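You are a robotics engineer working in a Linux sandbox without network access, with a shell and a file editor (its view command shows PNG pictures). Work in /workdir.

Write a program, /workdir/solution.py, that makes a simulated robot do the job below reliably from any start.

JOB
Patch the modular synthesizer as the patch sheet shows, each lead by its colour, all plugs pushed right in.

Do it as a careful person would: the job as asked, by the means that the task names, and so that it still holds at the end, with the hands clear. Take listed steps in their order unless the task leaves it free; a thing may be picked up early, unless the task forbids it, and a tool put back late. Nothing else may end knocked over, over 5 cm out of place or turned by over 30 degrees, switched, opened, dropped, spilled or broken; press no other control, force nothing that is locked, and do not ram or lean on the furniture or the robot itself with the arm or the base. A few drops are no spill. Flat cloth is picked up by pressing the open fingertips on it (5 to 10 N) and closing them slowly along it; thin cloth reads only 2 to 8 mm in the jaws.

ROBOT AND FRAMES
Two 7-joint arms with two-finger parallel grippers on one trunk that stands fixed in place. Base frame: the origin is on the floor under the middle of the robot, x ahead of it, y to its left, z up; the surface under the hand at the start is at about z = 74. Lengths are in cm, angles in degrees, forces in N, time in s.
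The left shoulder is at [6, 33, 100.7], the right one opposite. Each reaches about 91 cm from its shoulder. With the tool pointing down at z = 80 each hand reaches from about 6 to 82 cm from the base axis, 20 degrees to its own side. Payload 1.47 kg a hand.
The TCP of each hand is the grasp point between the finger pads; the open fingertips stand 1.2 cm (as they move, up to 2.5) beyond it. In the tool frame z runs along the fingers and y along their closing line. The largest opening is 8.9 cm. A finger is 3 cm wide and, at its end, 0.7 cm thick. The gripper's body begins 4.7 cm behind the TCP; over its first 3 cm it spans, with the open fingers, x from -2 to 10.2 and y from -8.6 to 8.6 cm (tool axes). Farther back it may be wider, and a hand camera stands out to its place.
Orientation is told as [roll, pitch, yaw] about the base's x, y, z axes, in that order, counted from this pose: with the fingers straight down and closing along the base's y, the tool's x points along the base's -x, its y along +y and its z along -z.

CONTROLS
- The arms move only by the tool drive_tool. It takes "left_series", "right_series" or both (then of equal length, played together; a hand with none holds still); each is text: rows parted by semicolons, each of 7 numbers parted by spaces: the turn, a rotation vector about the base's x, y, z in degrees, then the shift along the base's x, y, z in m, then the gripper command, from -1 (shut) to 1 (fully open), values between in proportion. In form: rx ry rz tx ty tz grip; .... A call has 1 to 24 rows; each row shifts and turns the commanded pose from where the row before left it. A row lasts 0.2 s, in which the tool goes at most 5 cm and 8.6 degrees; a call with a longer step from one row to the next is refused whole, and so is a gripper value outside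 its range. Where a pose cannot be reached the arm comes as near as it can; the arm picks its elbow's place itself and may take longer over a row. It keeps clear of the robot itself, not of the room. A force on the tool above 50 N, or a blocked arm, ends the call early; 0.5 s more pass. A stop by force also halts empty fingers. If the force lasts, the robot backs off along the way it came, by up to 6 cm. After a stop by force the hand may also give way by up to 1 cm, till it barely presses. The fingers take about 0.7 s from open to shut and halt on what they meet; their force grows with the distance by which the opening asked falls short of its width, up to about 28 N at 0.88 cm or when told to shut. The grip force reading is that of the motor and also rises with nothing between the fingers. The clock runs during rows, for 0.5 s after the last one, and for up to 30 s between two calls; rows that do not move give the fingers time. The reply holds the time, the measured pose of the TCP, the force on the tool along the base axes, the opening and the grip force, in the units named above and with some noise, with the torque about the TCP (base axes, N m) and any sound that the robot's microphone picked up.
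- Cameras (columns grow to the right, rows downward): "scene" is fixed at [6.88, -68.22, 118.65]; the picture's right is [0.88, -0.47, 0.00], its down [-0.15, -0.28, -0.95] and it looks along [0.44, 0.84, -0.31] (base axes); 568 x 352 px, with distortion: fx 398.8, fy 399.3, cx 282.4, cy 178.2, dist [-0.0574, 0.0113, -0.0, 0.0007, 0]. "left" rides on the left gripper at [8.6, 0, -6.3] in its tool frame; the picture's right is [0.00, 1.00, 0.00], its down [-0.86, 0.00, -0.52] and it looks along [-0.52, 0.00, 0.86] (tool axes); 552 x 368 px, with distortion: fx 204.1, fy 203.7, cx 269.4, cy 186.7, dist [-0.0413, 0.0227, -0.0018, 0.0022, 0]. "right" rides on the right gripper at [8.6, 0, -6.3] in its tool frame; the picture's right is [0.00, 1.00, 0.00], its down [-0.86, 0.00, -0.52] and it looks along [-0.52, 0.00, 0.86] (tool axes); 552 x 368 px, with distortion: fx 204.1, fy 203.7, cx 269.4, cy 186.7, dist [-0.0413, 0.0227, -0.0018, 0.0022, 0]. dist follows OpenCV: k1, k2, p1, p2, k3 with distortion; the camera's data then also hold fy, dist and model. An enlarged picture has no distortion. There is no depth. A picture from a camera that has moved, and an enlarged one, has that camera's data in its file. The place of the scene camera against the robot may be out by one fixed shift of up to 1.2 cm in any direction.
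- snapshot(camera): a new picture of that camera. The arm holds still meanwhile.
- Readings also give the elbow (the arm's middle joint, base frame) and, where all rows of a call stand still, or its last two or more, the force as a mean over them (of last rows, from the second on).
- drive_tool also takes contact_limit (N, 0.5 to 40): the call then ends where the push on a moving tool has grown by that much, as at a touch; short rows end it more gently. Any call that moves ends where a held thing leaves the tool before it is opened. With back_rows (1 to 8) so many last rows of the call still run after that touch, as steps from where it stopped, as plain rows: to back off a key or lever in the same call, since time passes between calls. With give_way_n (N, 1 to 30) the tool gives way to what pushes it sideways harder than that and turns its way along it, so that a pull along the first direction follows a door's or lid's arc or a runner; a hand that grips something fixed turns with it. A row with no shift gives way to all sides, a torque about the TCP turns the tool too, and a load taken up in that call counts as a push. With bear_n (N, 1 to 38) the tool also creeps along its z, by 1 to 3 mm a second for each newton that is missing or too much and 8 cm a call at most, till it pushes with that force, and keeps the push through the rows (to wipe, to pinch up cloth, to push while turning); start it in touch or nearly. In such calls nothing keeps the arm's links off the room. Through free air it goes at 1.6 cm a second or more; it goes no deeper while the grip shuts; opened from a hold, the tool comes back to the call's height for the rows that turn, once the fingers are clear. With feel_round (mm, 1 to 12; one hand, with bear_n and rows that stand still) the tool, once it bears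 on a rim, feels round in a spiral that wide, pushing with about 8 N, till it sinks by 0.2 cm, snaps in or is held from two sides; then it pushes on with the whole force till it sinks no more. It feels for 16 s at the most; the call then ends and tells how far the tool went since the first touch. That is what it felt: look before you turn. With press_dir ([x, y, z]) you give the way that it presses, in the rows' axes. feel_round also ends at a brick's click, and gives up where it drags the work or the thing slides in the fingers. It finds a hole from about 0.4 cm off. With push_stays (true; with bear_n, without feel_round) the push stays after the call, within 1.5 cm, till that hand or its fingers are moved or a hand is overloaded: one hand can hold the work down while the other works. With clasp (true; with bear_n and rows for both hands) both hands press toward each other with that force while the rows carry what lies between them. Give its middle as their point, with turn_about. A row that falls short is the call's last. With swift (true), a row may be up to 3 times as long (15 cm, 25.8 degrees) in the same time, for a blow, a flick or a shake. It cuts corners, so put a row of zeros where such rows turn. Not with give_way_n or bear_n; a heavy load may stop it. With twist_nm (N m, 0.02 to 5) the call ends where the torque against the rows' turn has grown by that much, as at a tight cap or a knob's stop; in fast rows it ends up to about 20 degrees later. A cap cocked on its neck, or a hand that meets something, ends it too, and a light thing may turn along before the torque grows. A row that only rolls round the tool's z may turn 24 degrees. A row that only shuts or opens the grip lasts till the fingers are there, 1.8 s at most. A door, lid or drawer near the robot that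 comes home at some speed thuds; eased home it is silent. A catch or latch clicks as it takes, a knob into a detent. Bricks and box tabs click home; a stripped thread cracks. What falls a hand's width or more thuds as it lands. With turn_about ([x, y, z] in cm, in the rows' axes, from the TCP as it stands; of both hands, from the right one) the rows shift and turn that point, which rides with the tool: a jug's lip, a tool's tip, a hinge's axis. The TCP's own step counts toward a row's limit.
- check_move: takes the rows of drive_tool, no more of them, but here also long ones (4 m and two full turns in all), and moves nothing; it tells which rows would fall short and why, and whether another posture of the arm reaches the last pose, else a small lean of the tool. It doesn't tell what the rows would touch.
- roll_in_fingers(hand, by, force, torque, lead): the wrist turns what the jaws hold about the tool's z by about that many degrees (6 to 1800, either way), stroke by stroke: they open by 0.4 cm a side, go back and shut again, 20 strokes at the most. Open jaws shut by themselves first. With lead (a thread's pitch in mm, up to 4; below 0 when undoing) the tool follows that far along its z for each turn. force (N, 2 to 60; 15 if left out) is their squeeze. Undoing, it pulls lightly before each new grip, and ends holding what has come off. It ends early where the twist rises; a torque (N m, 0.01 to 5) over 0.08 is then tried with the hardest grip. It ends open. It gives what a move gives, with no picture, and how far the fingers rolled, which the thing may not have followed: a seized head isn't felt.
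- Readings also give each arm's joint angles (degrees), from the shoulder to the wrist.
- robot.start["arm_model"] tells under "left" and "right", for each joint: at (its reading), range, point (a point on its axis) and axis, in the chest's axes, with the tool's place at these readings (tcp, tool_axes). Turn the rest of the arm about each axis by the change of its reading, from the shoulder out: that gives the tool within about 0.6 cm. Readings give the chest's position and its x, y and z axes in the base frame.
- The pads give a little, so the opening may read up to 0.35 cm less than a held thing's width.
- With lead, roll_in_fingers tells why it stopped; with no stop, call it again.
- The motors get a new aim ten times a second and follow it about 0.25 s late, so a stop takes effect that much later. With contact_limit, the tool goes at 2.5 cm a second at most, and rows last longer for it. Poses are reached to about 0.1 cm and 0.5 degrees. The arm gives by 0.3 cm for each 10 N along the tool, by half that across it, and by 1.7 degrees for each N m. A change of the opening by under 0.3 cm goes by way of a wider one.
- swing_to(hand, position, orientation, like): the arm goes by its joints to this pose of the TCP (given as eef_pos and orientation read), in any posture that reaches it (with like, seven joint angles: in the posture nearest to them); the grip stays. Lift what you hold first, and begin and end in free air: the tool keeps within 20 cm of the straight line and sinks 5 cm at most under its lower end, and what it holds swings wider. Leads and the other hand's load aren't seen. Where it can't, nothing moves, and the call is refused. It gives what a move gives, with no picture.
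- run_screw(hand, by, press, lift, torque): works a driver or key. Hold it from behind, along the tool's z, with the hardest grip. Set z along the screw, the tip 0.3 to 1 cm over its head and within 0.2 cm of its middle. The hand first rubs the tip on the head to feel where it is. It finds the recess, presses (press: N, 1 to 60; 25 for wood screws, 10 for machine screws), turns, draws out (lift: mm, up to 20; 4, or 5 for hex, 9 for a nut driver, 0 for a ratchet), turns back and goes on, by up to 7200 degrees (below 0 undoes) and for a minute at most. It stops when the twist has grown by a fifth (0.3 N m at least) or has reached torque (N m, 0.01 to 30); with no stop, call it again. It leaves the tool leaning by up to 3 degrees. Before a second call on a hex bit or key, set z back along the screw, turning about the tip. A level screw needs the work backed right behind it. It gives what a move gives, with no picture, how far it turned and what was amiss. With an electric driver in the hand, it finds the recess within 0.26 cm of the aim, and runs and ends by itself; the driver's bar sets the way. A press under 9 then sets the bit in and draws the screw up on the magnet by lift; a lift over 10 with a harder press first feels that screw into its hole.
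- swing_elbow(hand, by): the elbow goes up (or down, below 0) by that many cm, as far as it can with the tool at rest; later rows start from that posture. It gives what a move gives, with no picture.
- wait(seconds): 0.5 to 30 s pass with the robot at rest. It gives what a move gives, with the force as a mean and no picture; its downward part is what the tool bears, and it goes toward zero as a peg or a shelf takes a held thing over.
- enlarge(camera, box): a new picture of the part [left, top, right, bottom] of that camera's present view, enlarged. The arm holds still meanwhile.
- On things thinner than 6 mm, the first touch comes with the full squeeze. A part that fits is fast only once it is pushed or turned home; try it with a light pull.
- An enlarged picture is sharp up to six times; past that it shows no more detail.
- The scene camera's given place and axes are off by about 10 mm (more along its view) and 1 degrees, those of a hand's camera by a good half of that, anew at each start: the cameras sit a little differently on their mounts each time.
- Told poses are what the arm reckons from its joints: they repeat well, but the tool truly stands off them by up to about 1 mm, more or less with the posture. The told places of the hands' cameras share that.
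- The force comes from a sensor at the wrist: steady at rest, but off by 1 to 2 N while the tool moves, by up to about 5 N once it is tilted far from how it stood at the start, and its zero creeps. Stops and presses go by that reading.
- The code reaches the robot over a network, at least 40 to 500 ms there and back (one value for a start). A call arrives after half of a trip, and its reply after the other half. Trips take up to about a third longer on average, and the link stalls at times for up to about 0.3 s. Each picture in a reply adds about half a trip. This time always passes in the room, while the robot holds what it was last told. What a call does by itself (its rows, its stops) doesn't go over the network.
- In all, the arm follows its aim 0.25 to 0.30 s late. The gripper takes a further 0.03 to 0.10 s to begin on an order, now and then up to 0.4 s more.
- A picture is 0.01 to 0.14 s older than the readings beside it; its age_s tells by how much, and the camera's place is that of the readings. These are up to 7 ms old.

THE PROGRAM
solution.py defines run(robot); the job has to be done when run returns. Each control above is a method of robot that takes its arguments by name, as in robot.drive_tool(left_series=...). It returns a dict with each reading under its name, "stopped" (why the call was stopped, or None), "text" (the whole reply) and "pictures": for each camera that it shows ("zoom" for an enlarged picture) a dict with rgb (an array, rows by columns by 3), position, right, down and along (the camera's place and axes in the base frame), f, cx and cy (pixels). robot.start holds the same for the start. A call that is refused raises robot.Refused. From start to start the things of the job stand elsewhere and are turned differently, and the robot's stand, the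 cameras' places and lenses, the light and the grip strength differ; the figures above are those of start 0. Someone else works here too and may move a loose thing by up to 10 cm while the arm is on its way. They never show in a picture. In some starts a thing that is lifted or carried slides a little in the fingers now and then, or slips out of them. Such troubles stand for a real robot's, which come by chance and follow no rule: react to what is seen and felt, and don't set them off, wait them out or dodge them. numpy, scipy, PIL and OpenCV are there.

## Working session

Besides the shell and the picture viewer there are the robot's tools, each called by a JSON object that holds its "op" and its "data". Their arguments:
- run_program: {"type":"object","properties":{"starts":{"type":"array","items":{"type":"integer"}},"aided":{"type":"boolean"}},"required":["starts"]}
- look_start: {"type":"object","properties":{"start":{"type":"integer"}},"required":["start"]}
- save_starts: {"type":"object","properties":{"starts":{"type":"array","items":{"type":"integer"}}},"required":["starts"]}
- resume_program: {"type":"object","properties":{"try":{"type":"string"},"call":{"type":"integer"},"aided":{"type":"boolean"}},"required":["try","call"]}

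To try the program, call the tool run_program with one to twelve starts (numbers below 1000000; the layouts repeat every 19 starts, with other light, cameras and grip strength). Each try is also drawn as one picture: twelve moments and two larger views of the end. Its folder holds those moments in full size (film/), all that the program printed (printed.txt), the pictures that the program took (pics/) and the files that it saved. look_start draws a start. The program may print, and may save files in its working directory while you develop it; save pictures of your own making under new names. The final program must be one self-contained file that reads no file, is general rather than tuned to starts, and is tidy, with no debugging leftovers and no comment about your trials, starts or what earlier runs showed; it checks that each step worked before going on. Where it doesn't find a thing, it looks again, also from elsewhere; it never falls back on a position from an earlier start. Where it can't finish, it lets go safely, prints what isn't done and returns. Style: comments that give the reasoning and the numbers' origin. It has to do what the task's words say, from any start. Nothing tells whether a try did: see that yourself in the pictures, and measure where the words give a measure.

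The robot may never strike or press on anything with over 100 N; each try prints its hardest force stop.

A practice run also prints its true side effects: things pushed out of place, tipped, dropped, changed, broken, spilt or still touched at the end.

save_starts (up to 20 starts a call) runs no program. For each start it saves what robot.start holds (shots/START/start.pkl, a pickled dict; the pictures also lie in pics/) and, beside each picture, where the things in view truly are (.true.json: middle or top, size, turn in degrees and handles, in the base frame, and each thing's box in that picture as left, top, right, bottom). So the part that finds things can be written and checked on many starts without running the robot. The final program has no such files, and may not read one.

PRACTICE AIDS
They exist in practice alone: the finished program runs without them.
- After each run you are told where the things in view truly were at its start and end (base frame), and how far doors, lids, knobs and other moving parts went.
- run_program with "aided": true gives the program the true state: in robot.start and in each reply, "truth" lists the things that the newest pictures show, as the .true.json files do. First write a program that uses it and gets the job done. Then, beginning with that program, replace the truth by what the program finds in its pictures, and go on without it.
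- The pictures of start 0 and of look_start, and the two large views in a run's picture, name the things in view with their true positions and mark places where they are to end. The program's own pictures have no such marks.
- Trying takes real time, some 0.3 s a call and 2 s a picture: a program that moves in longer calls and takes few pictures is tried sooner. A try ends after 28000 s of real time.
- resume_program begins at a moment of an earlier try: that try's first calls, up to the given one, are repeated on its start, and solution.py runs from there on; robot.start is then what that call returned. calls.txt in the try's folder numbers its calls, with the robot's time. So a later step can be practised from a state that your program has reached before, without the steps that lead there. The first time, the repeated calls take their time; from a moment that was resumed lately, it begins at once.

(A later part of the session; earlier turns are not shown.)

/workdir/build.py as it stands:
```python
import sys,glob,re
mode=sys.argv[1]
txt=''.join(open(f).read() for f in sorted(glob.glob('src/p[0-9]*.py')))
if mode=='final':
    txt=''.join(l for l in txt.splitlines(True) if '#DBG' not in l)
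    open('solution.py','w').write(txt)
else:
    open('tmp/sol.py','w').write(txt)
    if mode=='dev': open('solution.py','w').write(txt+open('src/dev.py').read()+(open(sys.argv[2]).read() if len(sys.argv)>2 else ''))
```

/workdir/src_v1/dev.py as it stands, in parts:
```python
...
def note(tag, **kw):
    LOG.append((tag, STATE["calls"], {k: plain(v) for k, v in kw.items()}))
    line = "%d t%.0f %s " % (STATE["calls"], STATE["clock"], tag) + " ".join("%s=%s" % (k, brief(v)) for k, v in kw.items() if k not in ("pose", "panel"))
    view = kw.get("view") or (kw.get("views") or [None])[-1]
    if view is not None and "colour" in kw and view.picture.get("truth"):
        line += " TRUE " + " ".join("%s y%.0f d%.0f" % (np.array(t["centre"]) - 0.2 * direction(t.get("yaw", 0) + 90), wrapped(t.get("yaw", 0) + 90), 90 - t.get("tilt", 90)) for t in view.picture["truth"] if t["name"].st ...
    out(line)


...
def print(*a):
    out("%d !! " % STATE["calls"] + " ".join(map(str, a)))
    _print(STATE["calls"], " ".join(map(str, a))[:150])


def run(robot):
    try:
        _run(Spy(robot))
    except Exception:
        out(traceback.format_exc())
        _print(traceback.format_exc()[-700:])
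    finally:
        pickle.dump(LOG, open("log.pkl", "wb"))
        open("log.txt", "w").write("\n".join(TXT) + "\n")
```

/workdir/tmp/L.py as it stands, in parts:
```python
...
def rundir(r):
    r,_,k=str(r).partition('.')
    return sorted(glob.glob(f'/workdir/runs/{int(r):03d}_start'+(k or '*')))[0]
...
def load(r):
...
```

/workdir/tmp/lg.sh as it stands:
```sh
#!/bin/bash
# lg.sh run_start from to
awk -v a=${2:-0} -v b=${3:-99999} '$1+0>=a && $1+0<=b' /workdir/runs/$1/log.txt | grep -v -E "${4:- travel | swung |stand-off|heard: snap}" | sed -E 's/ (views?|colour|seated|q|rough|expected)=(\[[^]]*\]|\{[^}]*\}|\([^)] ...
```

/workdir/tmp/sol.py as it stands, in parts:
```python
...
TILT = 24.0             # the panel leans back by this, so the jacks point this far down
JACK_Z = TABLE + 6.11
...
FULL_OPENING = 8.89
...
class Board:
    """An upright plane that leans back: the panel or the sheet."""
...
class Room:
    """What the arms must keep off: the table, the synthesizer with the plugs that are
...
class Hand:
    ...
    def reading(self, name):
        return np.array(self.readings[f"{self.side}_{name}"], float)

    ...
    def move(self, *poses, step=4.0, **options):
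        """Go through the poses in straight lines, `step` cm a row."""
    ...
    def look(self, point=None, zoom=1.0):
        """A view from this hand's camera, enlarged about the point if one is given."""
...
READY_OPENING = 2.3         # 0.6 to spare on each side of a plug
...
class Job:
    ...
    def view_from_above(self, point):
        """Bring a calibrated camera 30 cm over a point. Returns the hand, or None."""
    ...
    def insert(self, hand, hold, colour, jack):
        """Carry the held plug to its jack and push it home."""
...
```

View /workdir/tmp/m.png

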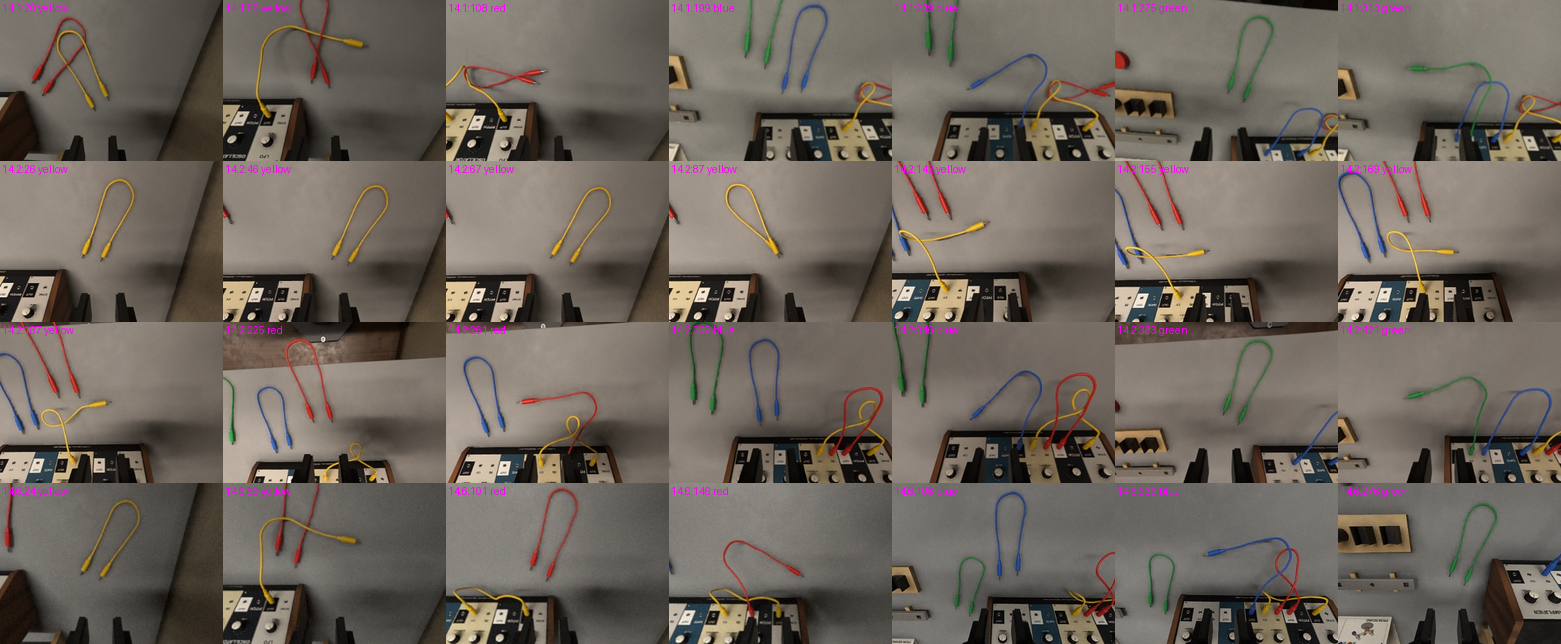

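```bash
cd /workdir
cat > tmp/mkres.py <<'E'
# mkres.py run.start call body.py : dev build whose _run rebuilds the Job as it was at that call, then runs body(job)
import sys,base64,subprocess; sys.path.insert(0,'/workdir/tmp')
from L import *
r,call=sys.argv[1],int(sys.argv[2]); k=int(rundir(r).split('start')[-1])
if k<19: d=pickle.load(open(f'/workdir/shots/{k}/start.pkl','rb'))
else: d=pickle.load(open(rundir(r)+'/start.pkl','rb'))
d={a:b for a,b in d.items() if a!='truth'}
for p in d['pictures'].values(): p['rgb']=p['rgb'].shape; p.pop('truth',None)
S=dict(mount={},seated={},last={},active=None)
for t,c,kw in pickle.load(open(rundir(r)+'/log.pkl','rb')):
    if t=='survey' and c>call and 'next' not in S: S['next']=1; S['seated']=kw['seated']; S['last'][kw['colour']]=np.mean([p['plug'][0] for p in kw['plugs']],0) if kw['plugs'] else None
    if t=='calibrated':
        S['mount'][kw['side']]=kw['mount']
        if c<=call or 'panel' not in S: S['panel']=(kw['origin'],kw['yaw']); S['wall']=kw['wall']
    if c<=call and t=='panel moved': S['panel']=(np.r_[kw['origin'][:2],JACK_Z],kw['yaw'])
    if c<=call and t=='travel': S['active']=kw['side']
blob=base64.b64encode(pickle.dumps((d,S))).decode()
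open('/workdir/tmp/x_res.py','w').write(f'''
import base64
def _run(robot):
    d,S=pickle.loads(base64.b64decode("{blob}"))
    for p in d['pictures'].values(): p['rgb']=np.zeros(p['rgb'],np.uint8)
    now=robot.start; robot.start=d
    J=Job(robot); J.readings.update(now); J.room=Room(Board(*S['panel'],TILT),S['wall']); J.room.seated=dict(S['seated'])
    J.patch={{'yellow':[1,5],'red':[3,4],'blue':[6,9],'green':[8,10]}}; J.last_seen={{c:v for c,v in S['last'].items() if v is not None}}
    for h in J.hands:
        h.grip=-1.0 if h.reading('opening')<1.4 else 2*READY_OPENING/FULL_OPENING-1
        if h.side in S['mount']: h.mount,h.calibrated=S['mount'][h.side],True
        if h.side==S['active']: J.active=h
    body(J)
'''+open(sys.argv[3]).read())
subprocess.run('cd /workdir && python3 build.py dev tmp/x_res.py',shell=True); print(S['seated'],S['last'],S['active'])
E
cat > tmp/b1.py <<'E'
def body(J):
    colour,point=list(J.last_seen.items())[0]
    hand=J.view_from_above(point); p,a=hand.pose; back=a[:,0]; views=[]; poses=[]
    for b,s in ((-4,0),(6,10),(6,-10)):
        hand.move((p+b*back+s*a[:,1],a)); views.append(hand.look()); poses.append(hand.pose)
    note("stereo",views=views,poses=poses,colour=colour,point=point,panel=J.panel,seated=dict(J.seated))
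E
sed -i 's/if k not in ("pose", "panel")/if k not in ("pose", "panel", "poses", "leads", "line", "others")/' src/dev.py
sed -i 's/^def run(robot):\n    try/XX/' src/dev.py
python3 - <<'E'
s=open('/workdir/src/dev.py').read()
s=s.replace('''def run(robot):
    try:
''','''def run(robot):
    try:
        pickle.dump(dict(robot.start), open("start.pkl", "wb"))
''')
open('/workdir/src/dev.py','w').write(s)
E
python3 tmp/mkres.py 14.11 155 tmp/b1.py
```

```text
{1: 'yellow', 5: 'yellow', 3: 'red'} {'red': array([51.75,  1.32, 74.53])} left
```

{"op": "resume_program", "data": {"try": "014_start11", "call": 155, "aided": true}}

```text
start 11: the program ran to its end; ended at 244 s after 7 calls; force stops 0; side effects: none; picture: runs/015_start11/film.png
truly, at the start (base frame, cm): yellow synth lead middle [47.7, 20.3, 74.3]; yellow mini plug middle [53.8, 26.4, 74.5], turned -61.0 degrees; yellow mini plug middle [57.0, 23.1, 74.5], turned -61.0 degrees; red synth lead middle [39.4, 9.9, 74.3]; red mini plug middle [48.8, 7.2, 74.5], turned -119.0 degrees; red mini plug middle [45.7, 3.9, 74.5], turned -119.0 degrees; blue synth lead middle [41.0, -11.3, 74.3]; blue mini plug middle [49.6, -10.9, 74.5], turned -103.0 degrees; blue mini plug middle [49.8, -15.5, 74.5], turned -103.0 degrees; green synth lead middle [52.0, -26.9, 74.3]; green mini plug middle [61.7, -27.0, 74.5], turned -103.0 degrees; green mini plug middle [59.6, -31.0, 74.5], turned -103.0 degrees; amplifier offset knob middle [58.4, -16.3, 85.9], turned to 25.0 degrees (shut -140.0, open 140.0); amplifier gain knob middle [59.0, -12.2, 85.9], turned to -40.0 degrees (shut -140.0, open 140.0); envelope decay knob middle [59.9, -6.8, 85.9], turned to 70.0 degrees (shut -140.0,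 open 140.0); oscillator tune knob middle [62.1, 8.0, 85.9], turned to 25.0 degrees (shut -140.0, open 140.0)
truly, at the end (base frame, cm): yellow synth lead middle [53.8, 5.9, 79.0]; yellow mini plug middle [58.1, 1.0, 80.6], turned -90.0 degrees; yellow mini plug middle [59.9, 12.9, 80.6], turned -105.0 degrees; red synth lead middle [48.7, 9.0, 78.7]; red mini plug middle [59.0, 7.0, 80.6], turned -103.0 degrees; red mini plug middle [52.1, 1.1, 74.7], turned -143.0 degrees; blue synth lead middle [41.0, -11.3, 74.3]; blue mini plug middle [49.6, -10.9, 74.5], turned -103.0 degrees; blue mini plug middle [49.8, -15.5, 74.5], turned -103.0 degrees; green synth lead middle [52.0, -26.9, 74.3]; green mini plug middle [61.7, -27.0, 74.5], turned -103.0 degrees; green mini plug middle [59.6, -31.0, 74.5], turned -103.0 degrees; amplifier gain knob middle [59.0, -12.2, 85.9], turned to -40.0 degrees (shut -140.0, open 140.0); envelope decay knob middle [59.9, -6.8, 85.9], turned to 70.0 degrees (shut -140.0, open 140.0); amplifier offset knob middle [58.4, -16.3, 85.9], turned to 25.0 degrees (shut -140.0, open 140.0); filter resonance knob middle [60.7, -1.5, 85.9], turned to 25.0 degrees (shut -140.0, open 140.0)
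truly, parts that move: amplifier offset knob turns from -140 (shut) to 140 (open) degrees: 25 at the start, 25 to 25 on the way, 25 at the end; amplifier gain knob turns from -140 (shut) to 140 (open) degrees: -40 at the start, -40 to -40 on the way, -40 at the end; envelope decay knob turns from -140 (shut) to 140 (open) degrees: 70 at the start, 70 to 70 on the way, 70 at the end; oscillator tune knob turns from -140 (shut) to 140 (open) degrees: 25 at the start, 25 to 25 on the way, 25 at the end; lfo rate knob turns from -140 (shut) to 140 (open) degrees: -40 at the start, -40 to -40 on the way, -40 at the end; filter resonance knob turns from -140 (shut) to 140 (open) degrees: 25 at the start, 25 to 25 on the way, 25 at the end; filter frequency knob turns from -140 (shut) to 140 (open) degrees: -40 at the start, -40 to -40 on the way, -40 at the end
```

```bash
cd /workdir && ls runs | tail -2; python3 tmp/mkres.py 14.1 107 tmp/b1.py
```

```text
014_start6
015_start11
{1: 'yellow', 5: 'yellow'} {'red': array([41.25, 18.68, 74.53])} left
```

{"op": "resume_program", "data": {"try": "014_start1", "call": 107, "aided": true}}

```text
start 1: the program ran to its end; ended at 145 s after 7 calls; force stops 0; side effects: none; picture: runs/016_start1/film.png
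truly, at the start (base frame, cm): yellow synth lead middle [40.0, 33.5, 74.4]; yellow mini plug middle [46.2, 39.5, 74.5], turned -62.0 degrees; yellow mini plug middle [49.4, 36.2, 74.5], turned -61.0 degrees; red synth lead middle [37.9, 30.6, 74.3]; red mini plug middle [46.5, 26.0, 74.6], turned -128.0 degrees; red mini plug middle [43.5, 24.1, 74.5], turned -126.0 degrees; blue synth lead middle [33.2, -9.3, 74.3]; blue mini plug middle [41.8, -8.1, 74.5], turned -97.0 degrees; blue mini plug middle [42.4, -12.6, 74.5], turned -97.0 degrees; green synth lead middle [27.1, -17.4, 74.3]; green mini plug middle [36.9, -16.9, 74.5], turned -100.0 degrees; green mini plug middle [35.0, -21.1, 74.5], turned -100.0 degrees; amplifier gain knob middle [53.4, -10.7, 85.9], turned to -40.0 degrees (shut -140.0, open 140.0); amplifier offset knob middle [53.8, -14.9, 85.9], turned to 25.0 degrees (shut -140.0, open 140.0); envelope decay knob middle [53.0, -5.4, 85.9], turned to 70.0 degrees (shut -140.0, open 140.0); filter resonance knob middle [52.6, 0.0, 85.9], turned to 25.0 degrees (shut -140.0, open 140.0)
truly, at the end (base frame, cm): yellow synth lead middle [43.1, 6.6, 79.4]; yellow mini plug middle [49.5, 1.9, 80.6], turned -72.0 degrees; yellow mini plug middle [48.6, 13.8, 80.6], turned -81.0 degrees; red synth lead middle [42.0, 10.4, 75.2]; red mini plug middle [40.4, 19.8, 74.6], turned -168.0 degrees; red mini plug middle [42.3, 18.2, 74.5], turned 167.0 degrees; blue synth lead middle [33.2, -9.3, 74.3]; blue mini plug middle [41.8, -8.1, 74.5], turned -97.0 degrees; blue mini plug middle [42.4, -12.6, 74.5], turned -97.0 degrees; green synth lead middle [27.1, -17.4, 74.3]; green mini plug middle [36.9, -16.9, 74.5], turned -100.0 degrees; green mini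 plug middle [35.0, -21.1, 74.5], turned -100.0 degrees; oscillator tune knob middle [51.8, 9.6, 85.9], turned to 25.0 degrees (shut -140.0, open 140.0); filter frequency knob middle [52.3, 4.2, 85.9], turned to -40.0 degrees (shut -140.0, open 140.0); lfo rate knob middle [51.4, 15.6, 85.9], turned to -40.0 degrees (shut -140.0, open 140.0); filter resonance knob middle [52.6, 0.0, 85.9], turned to 25.0 degrees (shut -140.0, open 140.0)
truly, parts that move: amplifier gain knob turns from -140 (shut) to 140 (open) degrees: -40 at the start, -40 to -40 on the way, -40 at the end; amplifier offset knob turns from -140 (shut) to 140 (open) degrees: 25 at the start, 25 to 25 on the way, 25 at the end; envelope decay knob turns from -140 (shut) to 140 (open) degrees: 70 at the start, 70 to 70 on the way, 70 at the end; filter resonance knob turns from -140 (shut) to 140 (open) degrees: 25 at the start, 25 to 25 on the way, 25 at the end; lfo rate knob turns from -140 (shut) to 140 (open) degrees: -40 at the start, -40 to -40 on the way, -40 at the end; oscillator tune knob turns from -140 (shut) to 140 (open) degrees: 25 at the start, 25 to 25 on the way, 25 at the end; filter frequency knob turns from -140 (shut) to 140 (open) degrees: -40 at the start, -40 to -40 on the way, -40 at the end
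```

```bash
cd /workdir && python3 tmp/mkres.py 10.6 182 tmp/b1.py
```

```text
{1: 'yellow', 5: 'yellow', 3: 'red'} {'red': array([49.15,  2.72, 74.53])} left
```

{"op": "resume_program", "data": {"try": "010_start6", "call": 182, "aided": true}}

```text
start 6: the program ran to its end; ended at 257 s after 7 calls; force stops 0; side effects: none; picture: runs/017_start6/film.png
truly, at the start (base frame, cm): yellow synth lead middle [44.8, 39.6, 74.3]; yellow mini plug middle [53.1, 37.0, 74.5], turned -123.0 degrees; yellow mini plug middle [51.7, 32.6, 74.5], turned -123.0 degrees; red synth lead middle [36.3, 18.4, 74.3]; red mini plug middle [46.0, 16.8, 74.5], turned -112.0 degrees; red mini plug middle [43.2, 13.2, 74.5], turned -112.0 degrees; blue synth lead middle [35.0, -16.3, 74.3]; blue mini plug middle [43.3, -13.9, 74.5], turned -90.0 degrees; blue mini plug middle [44.5, -18.3, 74.5], turned -90.0 degrees; green synth lead middle [46.6, -25.8, 74.3]; green mini plug middle [56.3, -26.8, 74.5], turned -108.0 degrees; green mini plug middle [53.8, -30.6, 74.5], turned -108.0 degrees; amplifier gain knob middle [55.4, -13.4, 85.9], turned to -40.0 degrees (shut -140.0, open 140.0); amplifier offset knob middle [55.3, -17.6, 85.9], turned to 25.0 degrees (shut -140.0, open 140.0); envelope decay knob middle [55.4, -8.0, 85.9], turned to 70.0 degrees (shut -140.0, open 140.0); lfo rate knob middle [55.7, 13.0, 85.9], turned to -40.0 degrees (shut -140.0, open 140.0)
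truly, at the end (base frame, cm): yellow synth lead middle [49.8, 2.8, 79.5]; yellow mini plug middle [52.6, -0.5, 80.6], turned -75.0 degrees; yellow mini plug middle [52.8, 11.5, 80.6], turned -85.0 degrees; red synth lead middle [44.3, 6.0, 81.4]; red mini plug middle [48.0, 2.2, 76.4], turned -157.0 degrees; red mini plug middle [52.7, 5.5, 80.6], turned -96.0 degrees; blue synth lead middle [35.0, -16.3, 74.3]; blue mini plug middle [43.3, -13.9, 74.5], turned -90.0 degrees; blue mini plug middle [44.5, -18.3, 74.5], turned -90.0 degrees; green synth lead middle [46.6, -25.8, 74.3]; green mini plug middle [56.3, -26.8, 74.5], turned -108.0 degrees; green mini plug middle [53.8, -30.6, 74.5], turned -108.0 degrees; envelope decay knob middle [55.4, -8.0, 85.9], turned to 70.0 degrees (shut -140.0, open 140.0); filter resonance knob middle [55.5, -2.6, 85.9], turned to 25.0 degrees (shut -140.0, open 140.0); amplifier gain knob middle [55.4, -13.4, 85.9], turned to -40.0 degrees (shut -140.0, open 140.0); filter frequency knob middle [55.6, 1.6, 85.9], turned to -40.0 degrees (shut -140.0, open 140.0)
truly, parts that move: amplifier gain knob turns from -140 (shut) to 140 (open) degrees: -40 at the start, -40 to -40 on the way, -40 at the end; amplifier offset knob turns from -140 (shut) to 140 (open) degrees: 25 at the start, 25 to 25 on the way, 25 at the end; envelope decay knob turns from -140 (shut) to 140 (open) degrees: 70 at the start, 70 to 70 on the way, 70 at the end; lfo rate knob turns from -140 (shut) to 140 (open) degrees: -40 at the start, -40 to -40 on the way, -40 at the end; filter resonance knob turns from -140 (shut) to 140 (open) degrees: 25 at the start, 25 to 25 on the way, 25 at the end; filter frequency knob turns from -140 (shut) to 140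 (open) degrees: -40 at the start, -40 to -40 on the way, -40 at the end; oscillator tune knob turns from -140 (shut) to 140 (open) degrees: 25 at the start, 25 to 25 on the way, 25 at the end
```

```bash
cd /workdir; ls; ls src tmp | head -150; wc -l src/*.py
```

```text
build.py
exp
pics
runs
shots
solution.py
src
src_v1
start0
tmp
src:
dev.py
p1_geometry.py
p2_boards.py
p3_sheet.py
p4_plugs.py
p5_arm.py
p6_holds.py
p7_job.py

tmp:
L.py
all_left_0.png
all_left_1.png
all_right_0.png
all_right_1.png
all_scene_0.png
all_scene_1.png
b1.py
ba.py
ba2.py
ba3.py
ik.py
lg.sh
m.png
m2.png
mkres.py
mont.py
plugdim.py
rect.py
sh1.py
sol.py
t1.py
t10.py
t11.py
t12.py
t13.py
t14.py
t2.py
t3.py
t4.py
t5.py
t6.py
t7.py
t8.py
t9.py
top.py
truth.py
x0.npy
x1.py
x_res.py
   87 src/dev.py
  132 src/p1_geometry.py
  160 src/p2_boards.py
   68 src/p3_sheet.py
  173 src/p4_plugs.py
  293 src/p5_arm.py
   89 src/p6_holds.py
  426 src/p7_job.py
 1428 total
```

```bash
cd /workdir; cat src/p1_geometry.py src/p2_boards.py src/p3_sheet.py
```

```text
"""Patch the modular synthesizer as its patch sheet shows.

Lengths are in cm, angles in degrees, forces in N; positions are in the base frame.
"""
from collections import Counter

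import cv2
import numpy as np
from scipy.ndimage import gaussian_filter1d, map_coordinates
from scipy.optimize import least_squares
from scipy.spatial import ConvexHull
from scipy.spatial.distance import cdist
from scipy.spatial.transform import Rotation

TABLE = 74.0            # from the job's description; every grasp also feels for it
UP = np.array([0.0, 0.0, 1.0])

# The synthesizer, as measured in calibrated pictures. Panel coordinates are
# (s, u, n): to the viewer's right, up the slope, out of the panel; their origin
# is the middle of the row of jacks.
TILT = 24.0             # the panel leans back by this, so the jacks point this far down
JACK_Z = TABLE + 6.11
JACKS = (np.arange(12) - 5.5) * 3.0
PANEL_BOTTOM, PANEL_TOP = -3.03, 9.82
LABEL_HALF, LABEL_BOTTOM, LABEL_TOP = 1.3, -1.15, 2.45     # the patch round each OUT jack
MODULES = ((-18, -12, (200, 200, 200)), (-12, -6, (35, 35, 40)), (-6, 3, (215, 205, 160)),
           (3, 9, (40, 85, 110)), (9, 18, (205, 205, 205)))  # from, to, colour
CASE_HALF, CASE_FRONT, CASE_BACK, CASE_TOP = 19.8, 2.3, 14.5, TABLE + 16.2
KNOB_U, KNOB_RADIUS, KNOB_HEIGHT = 6.0, 1.0, 1.6

# A plug, as distances behind the tip of its pin, and its radii.
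PIN, SHOULDER, TAIL = 1.4, 4.2, 5.25
BODY_R, NECK_R, TAIL_R, CABLE_R = 0.535, 0.39, 0.29, 0.18

# The hand, in its tool frame.
CAMERA = np.array([8.6, 0.0, -6.3])
HEEL = np.array([1.5, 0.0, 2.49])     # the nearly shut fingertips' corner on the camera's side
FULL_OPENING = 8.89

COLOURS = ("yellow", "red", "blue", "green")


def unit(v):
    return v / np.linalg.norm(v, axis=-1, keepdims=True)


def turn(vector):
    """Rotation matrix of a rotation vector in degrees."""
    return cv2.Rodrigues(np.radians(np.asarray(vector, float)))[0]


def turn_between(a, b):
    """Rotation vector in degrees that takes the orientation a to b."""
    return Rotation.from_matrix(b @ a.T).as_rotvec(degrees=True)


def direction(yaw, dip=0.0):
    """Unit vector with that heading, pointing `dip` below the horizontal."""
    yaw, dip = np.broadcast_arrays(np.radians(yaw), np.radians(dip))
    return np.stack([np.cos(yaw) * np.cos(dip), np.sin(yaw) * np.cos(dip), -np.sin(dip)], -1)


def heading(v):
    return np.degrees(np.arctan2(v[1], v[0]))


def wrapped(angle):
    return (angle + 180) % 360 - 180


FINGERS_DOWN = np.diag([-1.0, 1.0, -1.0])


def attitude(yaw, lean):
    """Tool axes with the fingertips swung forward by `lean`, the camera behind them."""
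    return turn([0, 0, yaw]) @ turn([0, -lean, 0]) @ FINGERS_DOWN


class Board:
    """An upright plane that leans back: the panel or the sheet."""

    def __init__(self, origin, yaw, tilt, roll=0.0):
        self.origin, self.yaw, self.tilt = np.array(origin, float), yaw, tilt
        self.ahead = direction(yaw)
        normal, right = -direction(yaw, tilt), direction(yaw - 90)
        self.axes = np.array([right, np.cross(normal, right), normal]) @ turn(normal * roll).T
        self.right, self.normal = self.axes[0], self.axes[2]

    def at(self, s, u=0.0, n=0.0):
        return self.origin + np.stack(np.broadcast_arrays(s, u, n), -1) @ self.axes

    def local(self, points):
        return (points - self.origin) @ self.axes.T

    def over_table(self, s, out, height=0.0):
        """The point `out` in front of the origin and `height` over the table."""
        return np.r_[(self.origin + s * self.right - out * self.ahead)[:2], TABLE + height]

    def out(self, points):
        return (self.origin - points) @ self.ahead


class View:
    """A picture and its camera's pose. `mount` corrects the told pose: a shift and a
    rotation vector, both in the camera's own axes."""

    def __init__(self, picture, mount=np.zeros(6)):
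        self.picture, self.rgb, self.f = picture, picture["rgb"], picture["f"]
        told = np.array([picture["right"], picture["down"], picture["along"]], float)
        self.eye = np.asarray(picture["position"], float) + mount[:3] @ told
        self.axes = turn(mount[3:]) @ told

    def project(self, points):
        p, q = self.picture, (points - self.eye) @ self.axes.T
        depth = np.maximum(q[..., 2], 1e-3)
        x, y = q[..., 0] / depth, q[..., 1] / depth
        if "dist" in p:
            k1, k2, p1, p2, k3 = p["dist"]
            r2 = np.minimum(x * x + y * y, 4.0)     # the model only holds inside the picture
            radial = 1 + r2 * (k1 + r2 * (k2 + r2 * k3))
            x, y = (x * radial + 2 * p1 * x * y + p2 * (r2 + 2 * x * x),
                    y * radial + p1 * (r2 + 2 * y * y) + 2 * p2 * x * y)
        return np.stack([p["f"] * x + p["cx"], p.get("fy", p["f"]) * y + p["cy"]], -1)

    def inside(self, pixels):
        rows, columns = self.rgb.shape[:2]
        return ((pixels >= 0) & (pixels <= [columns - 1, rows - 1])).all(-1)

    def resample(self, image, grid):
        """The image as it falls on a 2-D grid of points; zero outside the picture."""
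        pixels = np.clip(self.project(grid), -9, 9999).astype(np.float32)
        return cv2.remap(image, pixels[..., 0], pixels[..., 1], cv2.INTER_LINEAR)


# ---------------------------------------------------------------------------- edges

class Edges:
    """Where a model's edges really are in a picture.

    Each edge is a point with a tangent and a direction toward its inner side. The
    image (one or several channels) is searched across it for the steepest change, with
    `falling` only for one that falls from the inner side outward. `reach` is how far
    to search and `span` how far to average along the edge, in cm at the edge's distance.
    """

    def __init__(self, view, image, points, tangents, inward, reach, span, falling=True):
        pixels = view.project(points)
        along = unit(view.project(points + 0.01 * tangents) - pixels + 1e-9)
        normal = along[:, ::-1] * [1, -1]
        normal *= -np.sign(((view.project(points + 0.01 * inward) - pixels) * normal).sum(1))[:, None]
        scale = view.f / np.maximum((points - view.eye) @ view.axes[2], 1.0)
        across, beside = np.linspace(-reach, reach, 41), np.linspace(-span, span, 5)
        grid = pixels[:, None, None] + scale[:, None, None, None] * (
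            normal[:, None, None] * across[:, None, None] + along[:, None, None] * beside[:, None])
        profile = np.stack([map_coordinates(channel, [grid[..., 1], grid[..., 0]], order=1).mean(2)
                            for channel in np.moveaxis(np.atleast_3d(image), 2, 0)], -1)
        slope = gaussian_filter1d(profile, 2.0, axis=1, order=1, mode="nearest")
        slope = -slope[..., 0] if falling else np.linalg.norm(slope, axis=-1)
        rows, peak = np.arange(len(points)), slope[:, 2:-2].argmax(1) + 2
        a, b, c = (slope[rows, peak + k] for k in (-1, 0, 1))
        shift = np.clip(0.5 * (a - c) / np.minimum(a - 2 * b + c, -1e-9), -1, 1)
        offset = across[peak] + shift * (across[1] - across[0])
        self.inner = profile[rows, np.maximum(peak - 8, 0)]
        self.outer = profile[rows, np.minimum(peak + 8, 40)]
        self.in_view = view.inside(grid).all((1, 2))
        self.ok = self.in_view & (peak > 2) & (peak < 38)
        self.seen = pixels + normal * (offset * scale)[:, None]
        self.gauge = normal / scale[:, None]

    def misses(self, view, points):
        """By how many cm the points miss the edges that were found."""
        return ((view.project(points) - self.seen) * self.gauge).sum(1)[self.ok]


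# ---------------------------------------------------------------------------- panel

def panel_marks():
    """Short pieces of the panel's light/dark borders, as rows of (s, u), the tangent,
    and the direction to the light side. Modules are 0.04 narrower a side than their slots."""
    marks = []
    for left, right in ((-18, -12), (-6, 3), (9, 18)):
        for u in (-2.0, 3.3, 4.3, 8.2, 9.2):
            marks += [(left + 0.04, u, 0, 1, 1, 0), (right - 0.04, u, 0, 1, -1, 0)]
        marks += [(left + 0.04, u, 0, 1, 1, 0) for u in (-0.5, 0.7, 1.9)]
        for s in np.arange(left + 0.75, right, 1.5):
            marks += [(s, PANEL_BOTTOM, 1, 0, 0, 1), (s, PANEL_TOP, 1, 0, 0, -1)]
    for _, right, colour in MODULES:
        s, light = right - 1.5, 1 if colour[0] < 128 else -1
        marks += [(s - LABEL_HALF, u, 0, 1, light, 0) for u in (-0.5, 0.7, 1.9)]
        for side in (-0.7, 0.7):
            marks += [(s + side, LABEL_BOTTOM, 1, 0, 0, light), (s + side, LABEL_TOP, 1, 0, 0, -light)]
    return np.array(marks, float)


MARKS = panel_marks()


def mark_points(panel):
    return panel.at(MARKS[:, 0], MARKS[:, 1])


def panel_edges(view, panel, reach):
    # Blur mixes light, not grey levels: with the gamma undone, it does not shift an edge.
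    light = ((view.rgb / 255.0) ** 2.2).mean(2)
    edges = Edges(view, light, mark_points(panel), MARKS[:, 2:4] @ panel.axes[:2],
                  MARKS[:, 4:6] @ panel.axes[:2], reach, 0.3)
    edges.ok &= edges.inner[:, 0] > 2.0 * edges.outer[:, 0] + 0.002
    return edges


def fit_panel(view, panel, reaches=(1.2, 0.7, 0.35)):
    """The panel's pose in this one view, starting from `panel`; None if it is not there."""
    start = np.r_[panel.origin, panel.yaw, TILT, 0.0]
    slack = np.array([2.0, 2.0, 1.0, 3.0, 0.7, 0.7])       # it stands level on the table
    x = start
    for reach in reaches:
        edges = panel_edges(view, Board(x[:3], *x[3:]), reach)
        if edges.ok.sum() < 12:
            return None

        def errors(x):
            return np.r_[edges.misses(view, mark_points(Board(x[:3], *x[3:]))),
                         0.05 * (x - start) / slack]

        x = least_squares(errors, x, loss="cauchy", f_scale=reach / 6).x
    good = np.abs(errors(x)[:-6]) < 0.08
    upright = MARKS[edges.ok, 3] == 1
    if min(good[upright].sum(), good[~upright].sum()) < 6 or good.sum() < 0.4 * edges.in_view.sum():
        return None
    return Board(x[:3], *x[3:])


def fit_mount(pictures, panel):
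    """How a hand's camera really sits, from pictures of the panel at different yaws and
    leans: only the right mount puts the panel in the same place in all of them.
    Returns the mount and the panel, or None."""
    found = [(p, fit_panel(View(p), panel, (2.0, 1.2, 0.7, 0.35))) for p in pictures]
    found = [(p, panel_edges(View(p), board, 0.3)) for p, board in found if board is not None]
    if len(found) < 3:
        return None

    def errors(x):
        mount, points, slips = x[:6], mark_points(Board(x[6:9], x[9], TILT)), x[10:].reshape(-1, 6)
        misses = [e.misses(View(p, mount + slip), points) / 0.03 for (p, e), slip in zip(found, slips)]
        # Spreads from the robot's description: the mount, and each single told pose.
        return np.concatenate(misses + [mount / 1.0, (slips / np.repeat([0.04, 0.1], 3)).ravel(),
                                        [(x[8] - JACK_Z) / 0.03]])

    x = np.r_[np.zeros(6), panel.origin, panel.yaw, np.zeros(6 * len(found))]
    x = least_squares(errors, x).x
    x = least_squares(errors, x, loss="soft_l1", f_scale=2.0).x
    return x[:6], Board(x[6:9], x[9], TILT)


def painted(patches, box, cell):
    """A template of coloured rectangles (from s, to s, from u, to u, colour) on black."""
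    s, u = np.meshgrid(np.arange(box[0], box[1] + cell / 2, cell / 4),
                       np.arange(box[3], box[2] - cell / 2, -cell / 4))
    image = np.full(s.shape + (3,), 25, np.float32)
    for s0, s1, u0, u1, colour in patches:
        image[(s >= s0) & (s < s1) & (u >= u0) & (u < u1)] = colour
    return np.ascontiguousarray(cv2.GaussianBlur(image, (0, 0), 2.5)[::4, ::4])


def match_board(view, patches, box, cell, planes, half_s, half_u):
    """Lay the picture on each of the planes and slide the template over it.
    Returns the best correlation and the board that gave it."""
    template = painted(patches, box, cell)
    s = np.arange(box[0] - half_s, box[1] + half_s, cell)
    u = np.arange(box[3] + half_u, box[2] - half_u, -cell)
    image, best = view.rgb.astype(np.float32), (-1.0, None)
    for plane in planes:
        flat = view.resample(image, plane.at(*np.meshgrid(s, u)))
        scores = cv2.matchTemplate(flat + 1e-2 * (s % 1)[:, None].astype(np.float32), template,
                                   cv2.TM_CCOEFF_NORMED)
        _, score, _, (column, row) = cv2.minMaxLoc(scores)
        if score > best[0]:
            best = (score, Board(plane.at(s[column] - box[0], u[row] - box[3]), plane.yaw, plane.tilt))
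    return best


def search_panel(view):
    """Look for the panel anywhere on the table ahead: (correlation, board)."""
    patches = [(a, b, PANEL_BOTTOM, PANEL_TOP, colour) for a, b, colour in MODULES]
    patches += [(b - 1.5 - LABEL_HALF, b - 1.5 + LABEL_HALF, LABEL_BOTTOM, LABEL_TOP,
                 (230,) * 3 if colour[0] < 128 else (30,) * 3) for _, b, colour in MODULES]
    box = (-18.5, 18.5, -4.5, 10.5)
    planes = [Board([x, 0, JACK_Z], yaw, TILT) for x in np.arange(35, 82, 1.5) for yaw in range(-24, 25, 4)]
    _, rough = match_board(view, patches, box, 0.75, planes, 36, 1.5)
    planes = [Board([*(rough.origin + d * rough.ahead)[:2], JACK_Z], rough.yaw + a, TILT)
              for d in np.arange(-3, 3.1, 0.5) for a in range(-3, 4)]
    return match_board(view, patches, box, 0.4, planes, 2, 1.2)


# ---------------------------------------------------------------------------- sheet and wall

def tint(rgb, colour):
    """How clearly each pixel has a lead's colour, from 0 to 1. The lower bounds lie above
    what wood, the wall and the cream and teal modules give, the upper below the leads."""
    r, g, b = np.moveaxis(np.asarray(rgb, np.float32), -1, 0)
    excess, low, high = {"yellow": (np.minimum(g, 2.5 * g - r) - b - 2 * np.maximum(g - r, 0), 0.25, 0.55),
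                         "red": (r - np.maximum(g, b), 0.3, 0.65),
                         "blue": (b - np.maximum(r, g), 0.12, 0.42),
                         "green": (g - np.maximum(r, b), 0.08, 0.38)}[colour]
    share = excess / (np.maximum(np.maximum(r, g), b) + 10)      # + 10 keeps dark grain out
    return np.clip((share - low) / (high - low), 0, 1)


# The sheet is A3 and leans back by 30 degrees on a riser behind the synthesizer. It draws
# the panel 1.08 times as wide; its origin is the middle of the drawn row of jacks.
SHEET_TILT, SHEET_SCALE, SHEET_Z = 30.0, 1.08, TABLE + 32.4
LEGEND_S, LEGEND_ROWS = (-19.3, -12.6), (-7.7, -10.5, -13.4, -16.2)


def search_sheet(view, panel):
    """Where the sheet stands: (correlation, board). The template has no patch in it."""
    patches = [(-99, 99, -99, 99, (120, 110, 95)), (-21.1, 21.1, -20.7, 9.3, (230, 225, 215)),
               (-19.3, 18.6, 6.7, 8.3, (150,) * 3)]
    patches += [(SHEET_SCALE * a + 0.15, SHEET_SCALE * b - 0.15, -1.5, 5.7, 0.8 * np.array(colour) + 20)
                for a, b, colour in MODULES]
    patches += [(*LEGEND_S, u - 1, u + 1, (120,) * 3) for u in LEGEND_ROWS]
    box = (-23, 23, -18, 11)
    planes = [Board(panel.over_table(0, -behind, SHEET_Z - TABLE), yaw, SHEET_TILT)
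              for behind in range(14, 48, 2) for yaw in range(-16, 17, 4)]
    _, rough = match_board(view, patches, box, 0.8, planes, 20, 8)
    planes = [Board(rough.origin + d * unit(rough.origin - view.eye), rough.yaw + a, SHEET_TILT)
              for d in np.arange(-6, 6.1, 1.0) for a in range(-4, 5)]
    return match_board(view, patches, box, 0.35, planes, 2, 2)


def read_sheet(view, sheet):
    """{colour: its two jacks} in the legend's order, or None unless all of it is legible."""
    def spots(s, u, half_s, half_u):
        return view.resample(view.rgb, sheet.at(*np.meshgrid(s + np.linspace(-half_s, half_s, 7),
                                                             u + np.linspace(-half_u, half_u, 7))))

    paper = np.percentile(spots(0, -5.8, 19, 0.3).reshape(-1, 3), 70, axis=0) + 1.0

    def colour_at(*where):
        rgb = spots(*where) * (200 / paper)       # takes out the camera's colour cast
        strengths = [np.percentile(tint(rgb, colour), 85) for colour in COLOURS]
        return COLOURS[np.argmax(strengths)] if max(strengths) > 0.6 else None

    dots = [colour_at(SHEET_SCALE * s, 0.0, 0.6, 0.5) for s in JACKS]
    legend = [colour_at(np.mean(LEGEND_S), u, 3.0, 0.7) for u in LEGEND_ROWS]
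    patch = {colour: [j for j, dot in enumerate(dots) if dot == colour] for colour in legend if colour}
    complete = len(patch) == len(LEGEND_ROWS) and all(len(jacks) == 2 for jacks in patch.values())
    return patch if complete else None


def find_wall(view, panel):
    """The y at which the grey table meets the beige wall on the left, or None."""
    x, y = panel.origin[0] + np.arange(-16, 2, 0.5), np.arange(panel.origin[1] + 24, 90, 0.25)
    grid = np.stack([*np.meshgrid(x, y), np.full((len(y), len(x)), TABLE)], -1)
    rgb = np.median(view.resample(view.rgb, grid), axis=1) + 1.0
    seen = view.inside(view.project(grid)).all(1)
    warmth = np.log(rgb[:, 0] / rgb[:, 2])[seen]
    steps = [np.median(warmth[k:k + 12]) - np.median(warmth[k - 12:k]) + warmth[k:k + 3].mean()
             - warmth[k - 3:k].mean() for k in range(12, len(warmth) - 12)]
    return y[seen][12 + np.argmax(steps)] if steps and max(steps) > 0.2 else None
```

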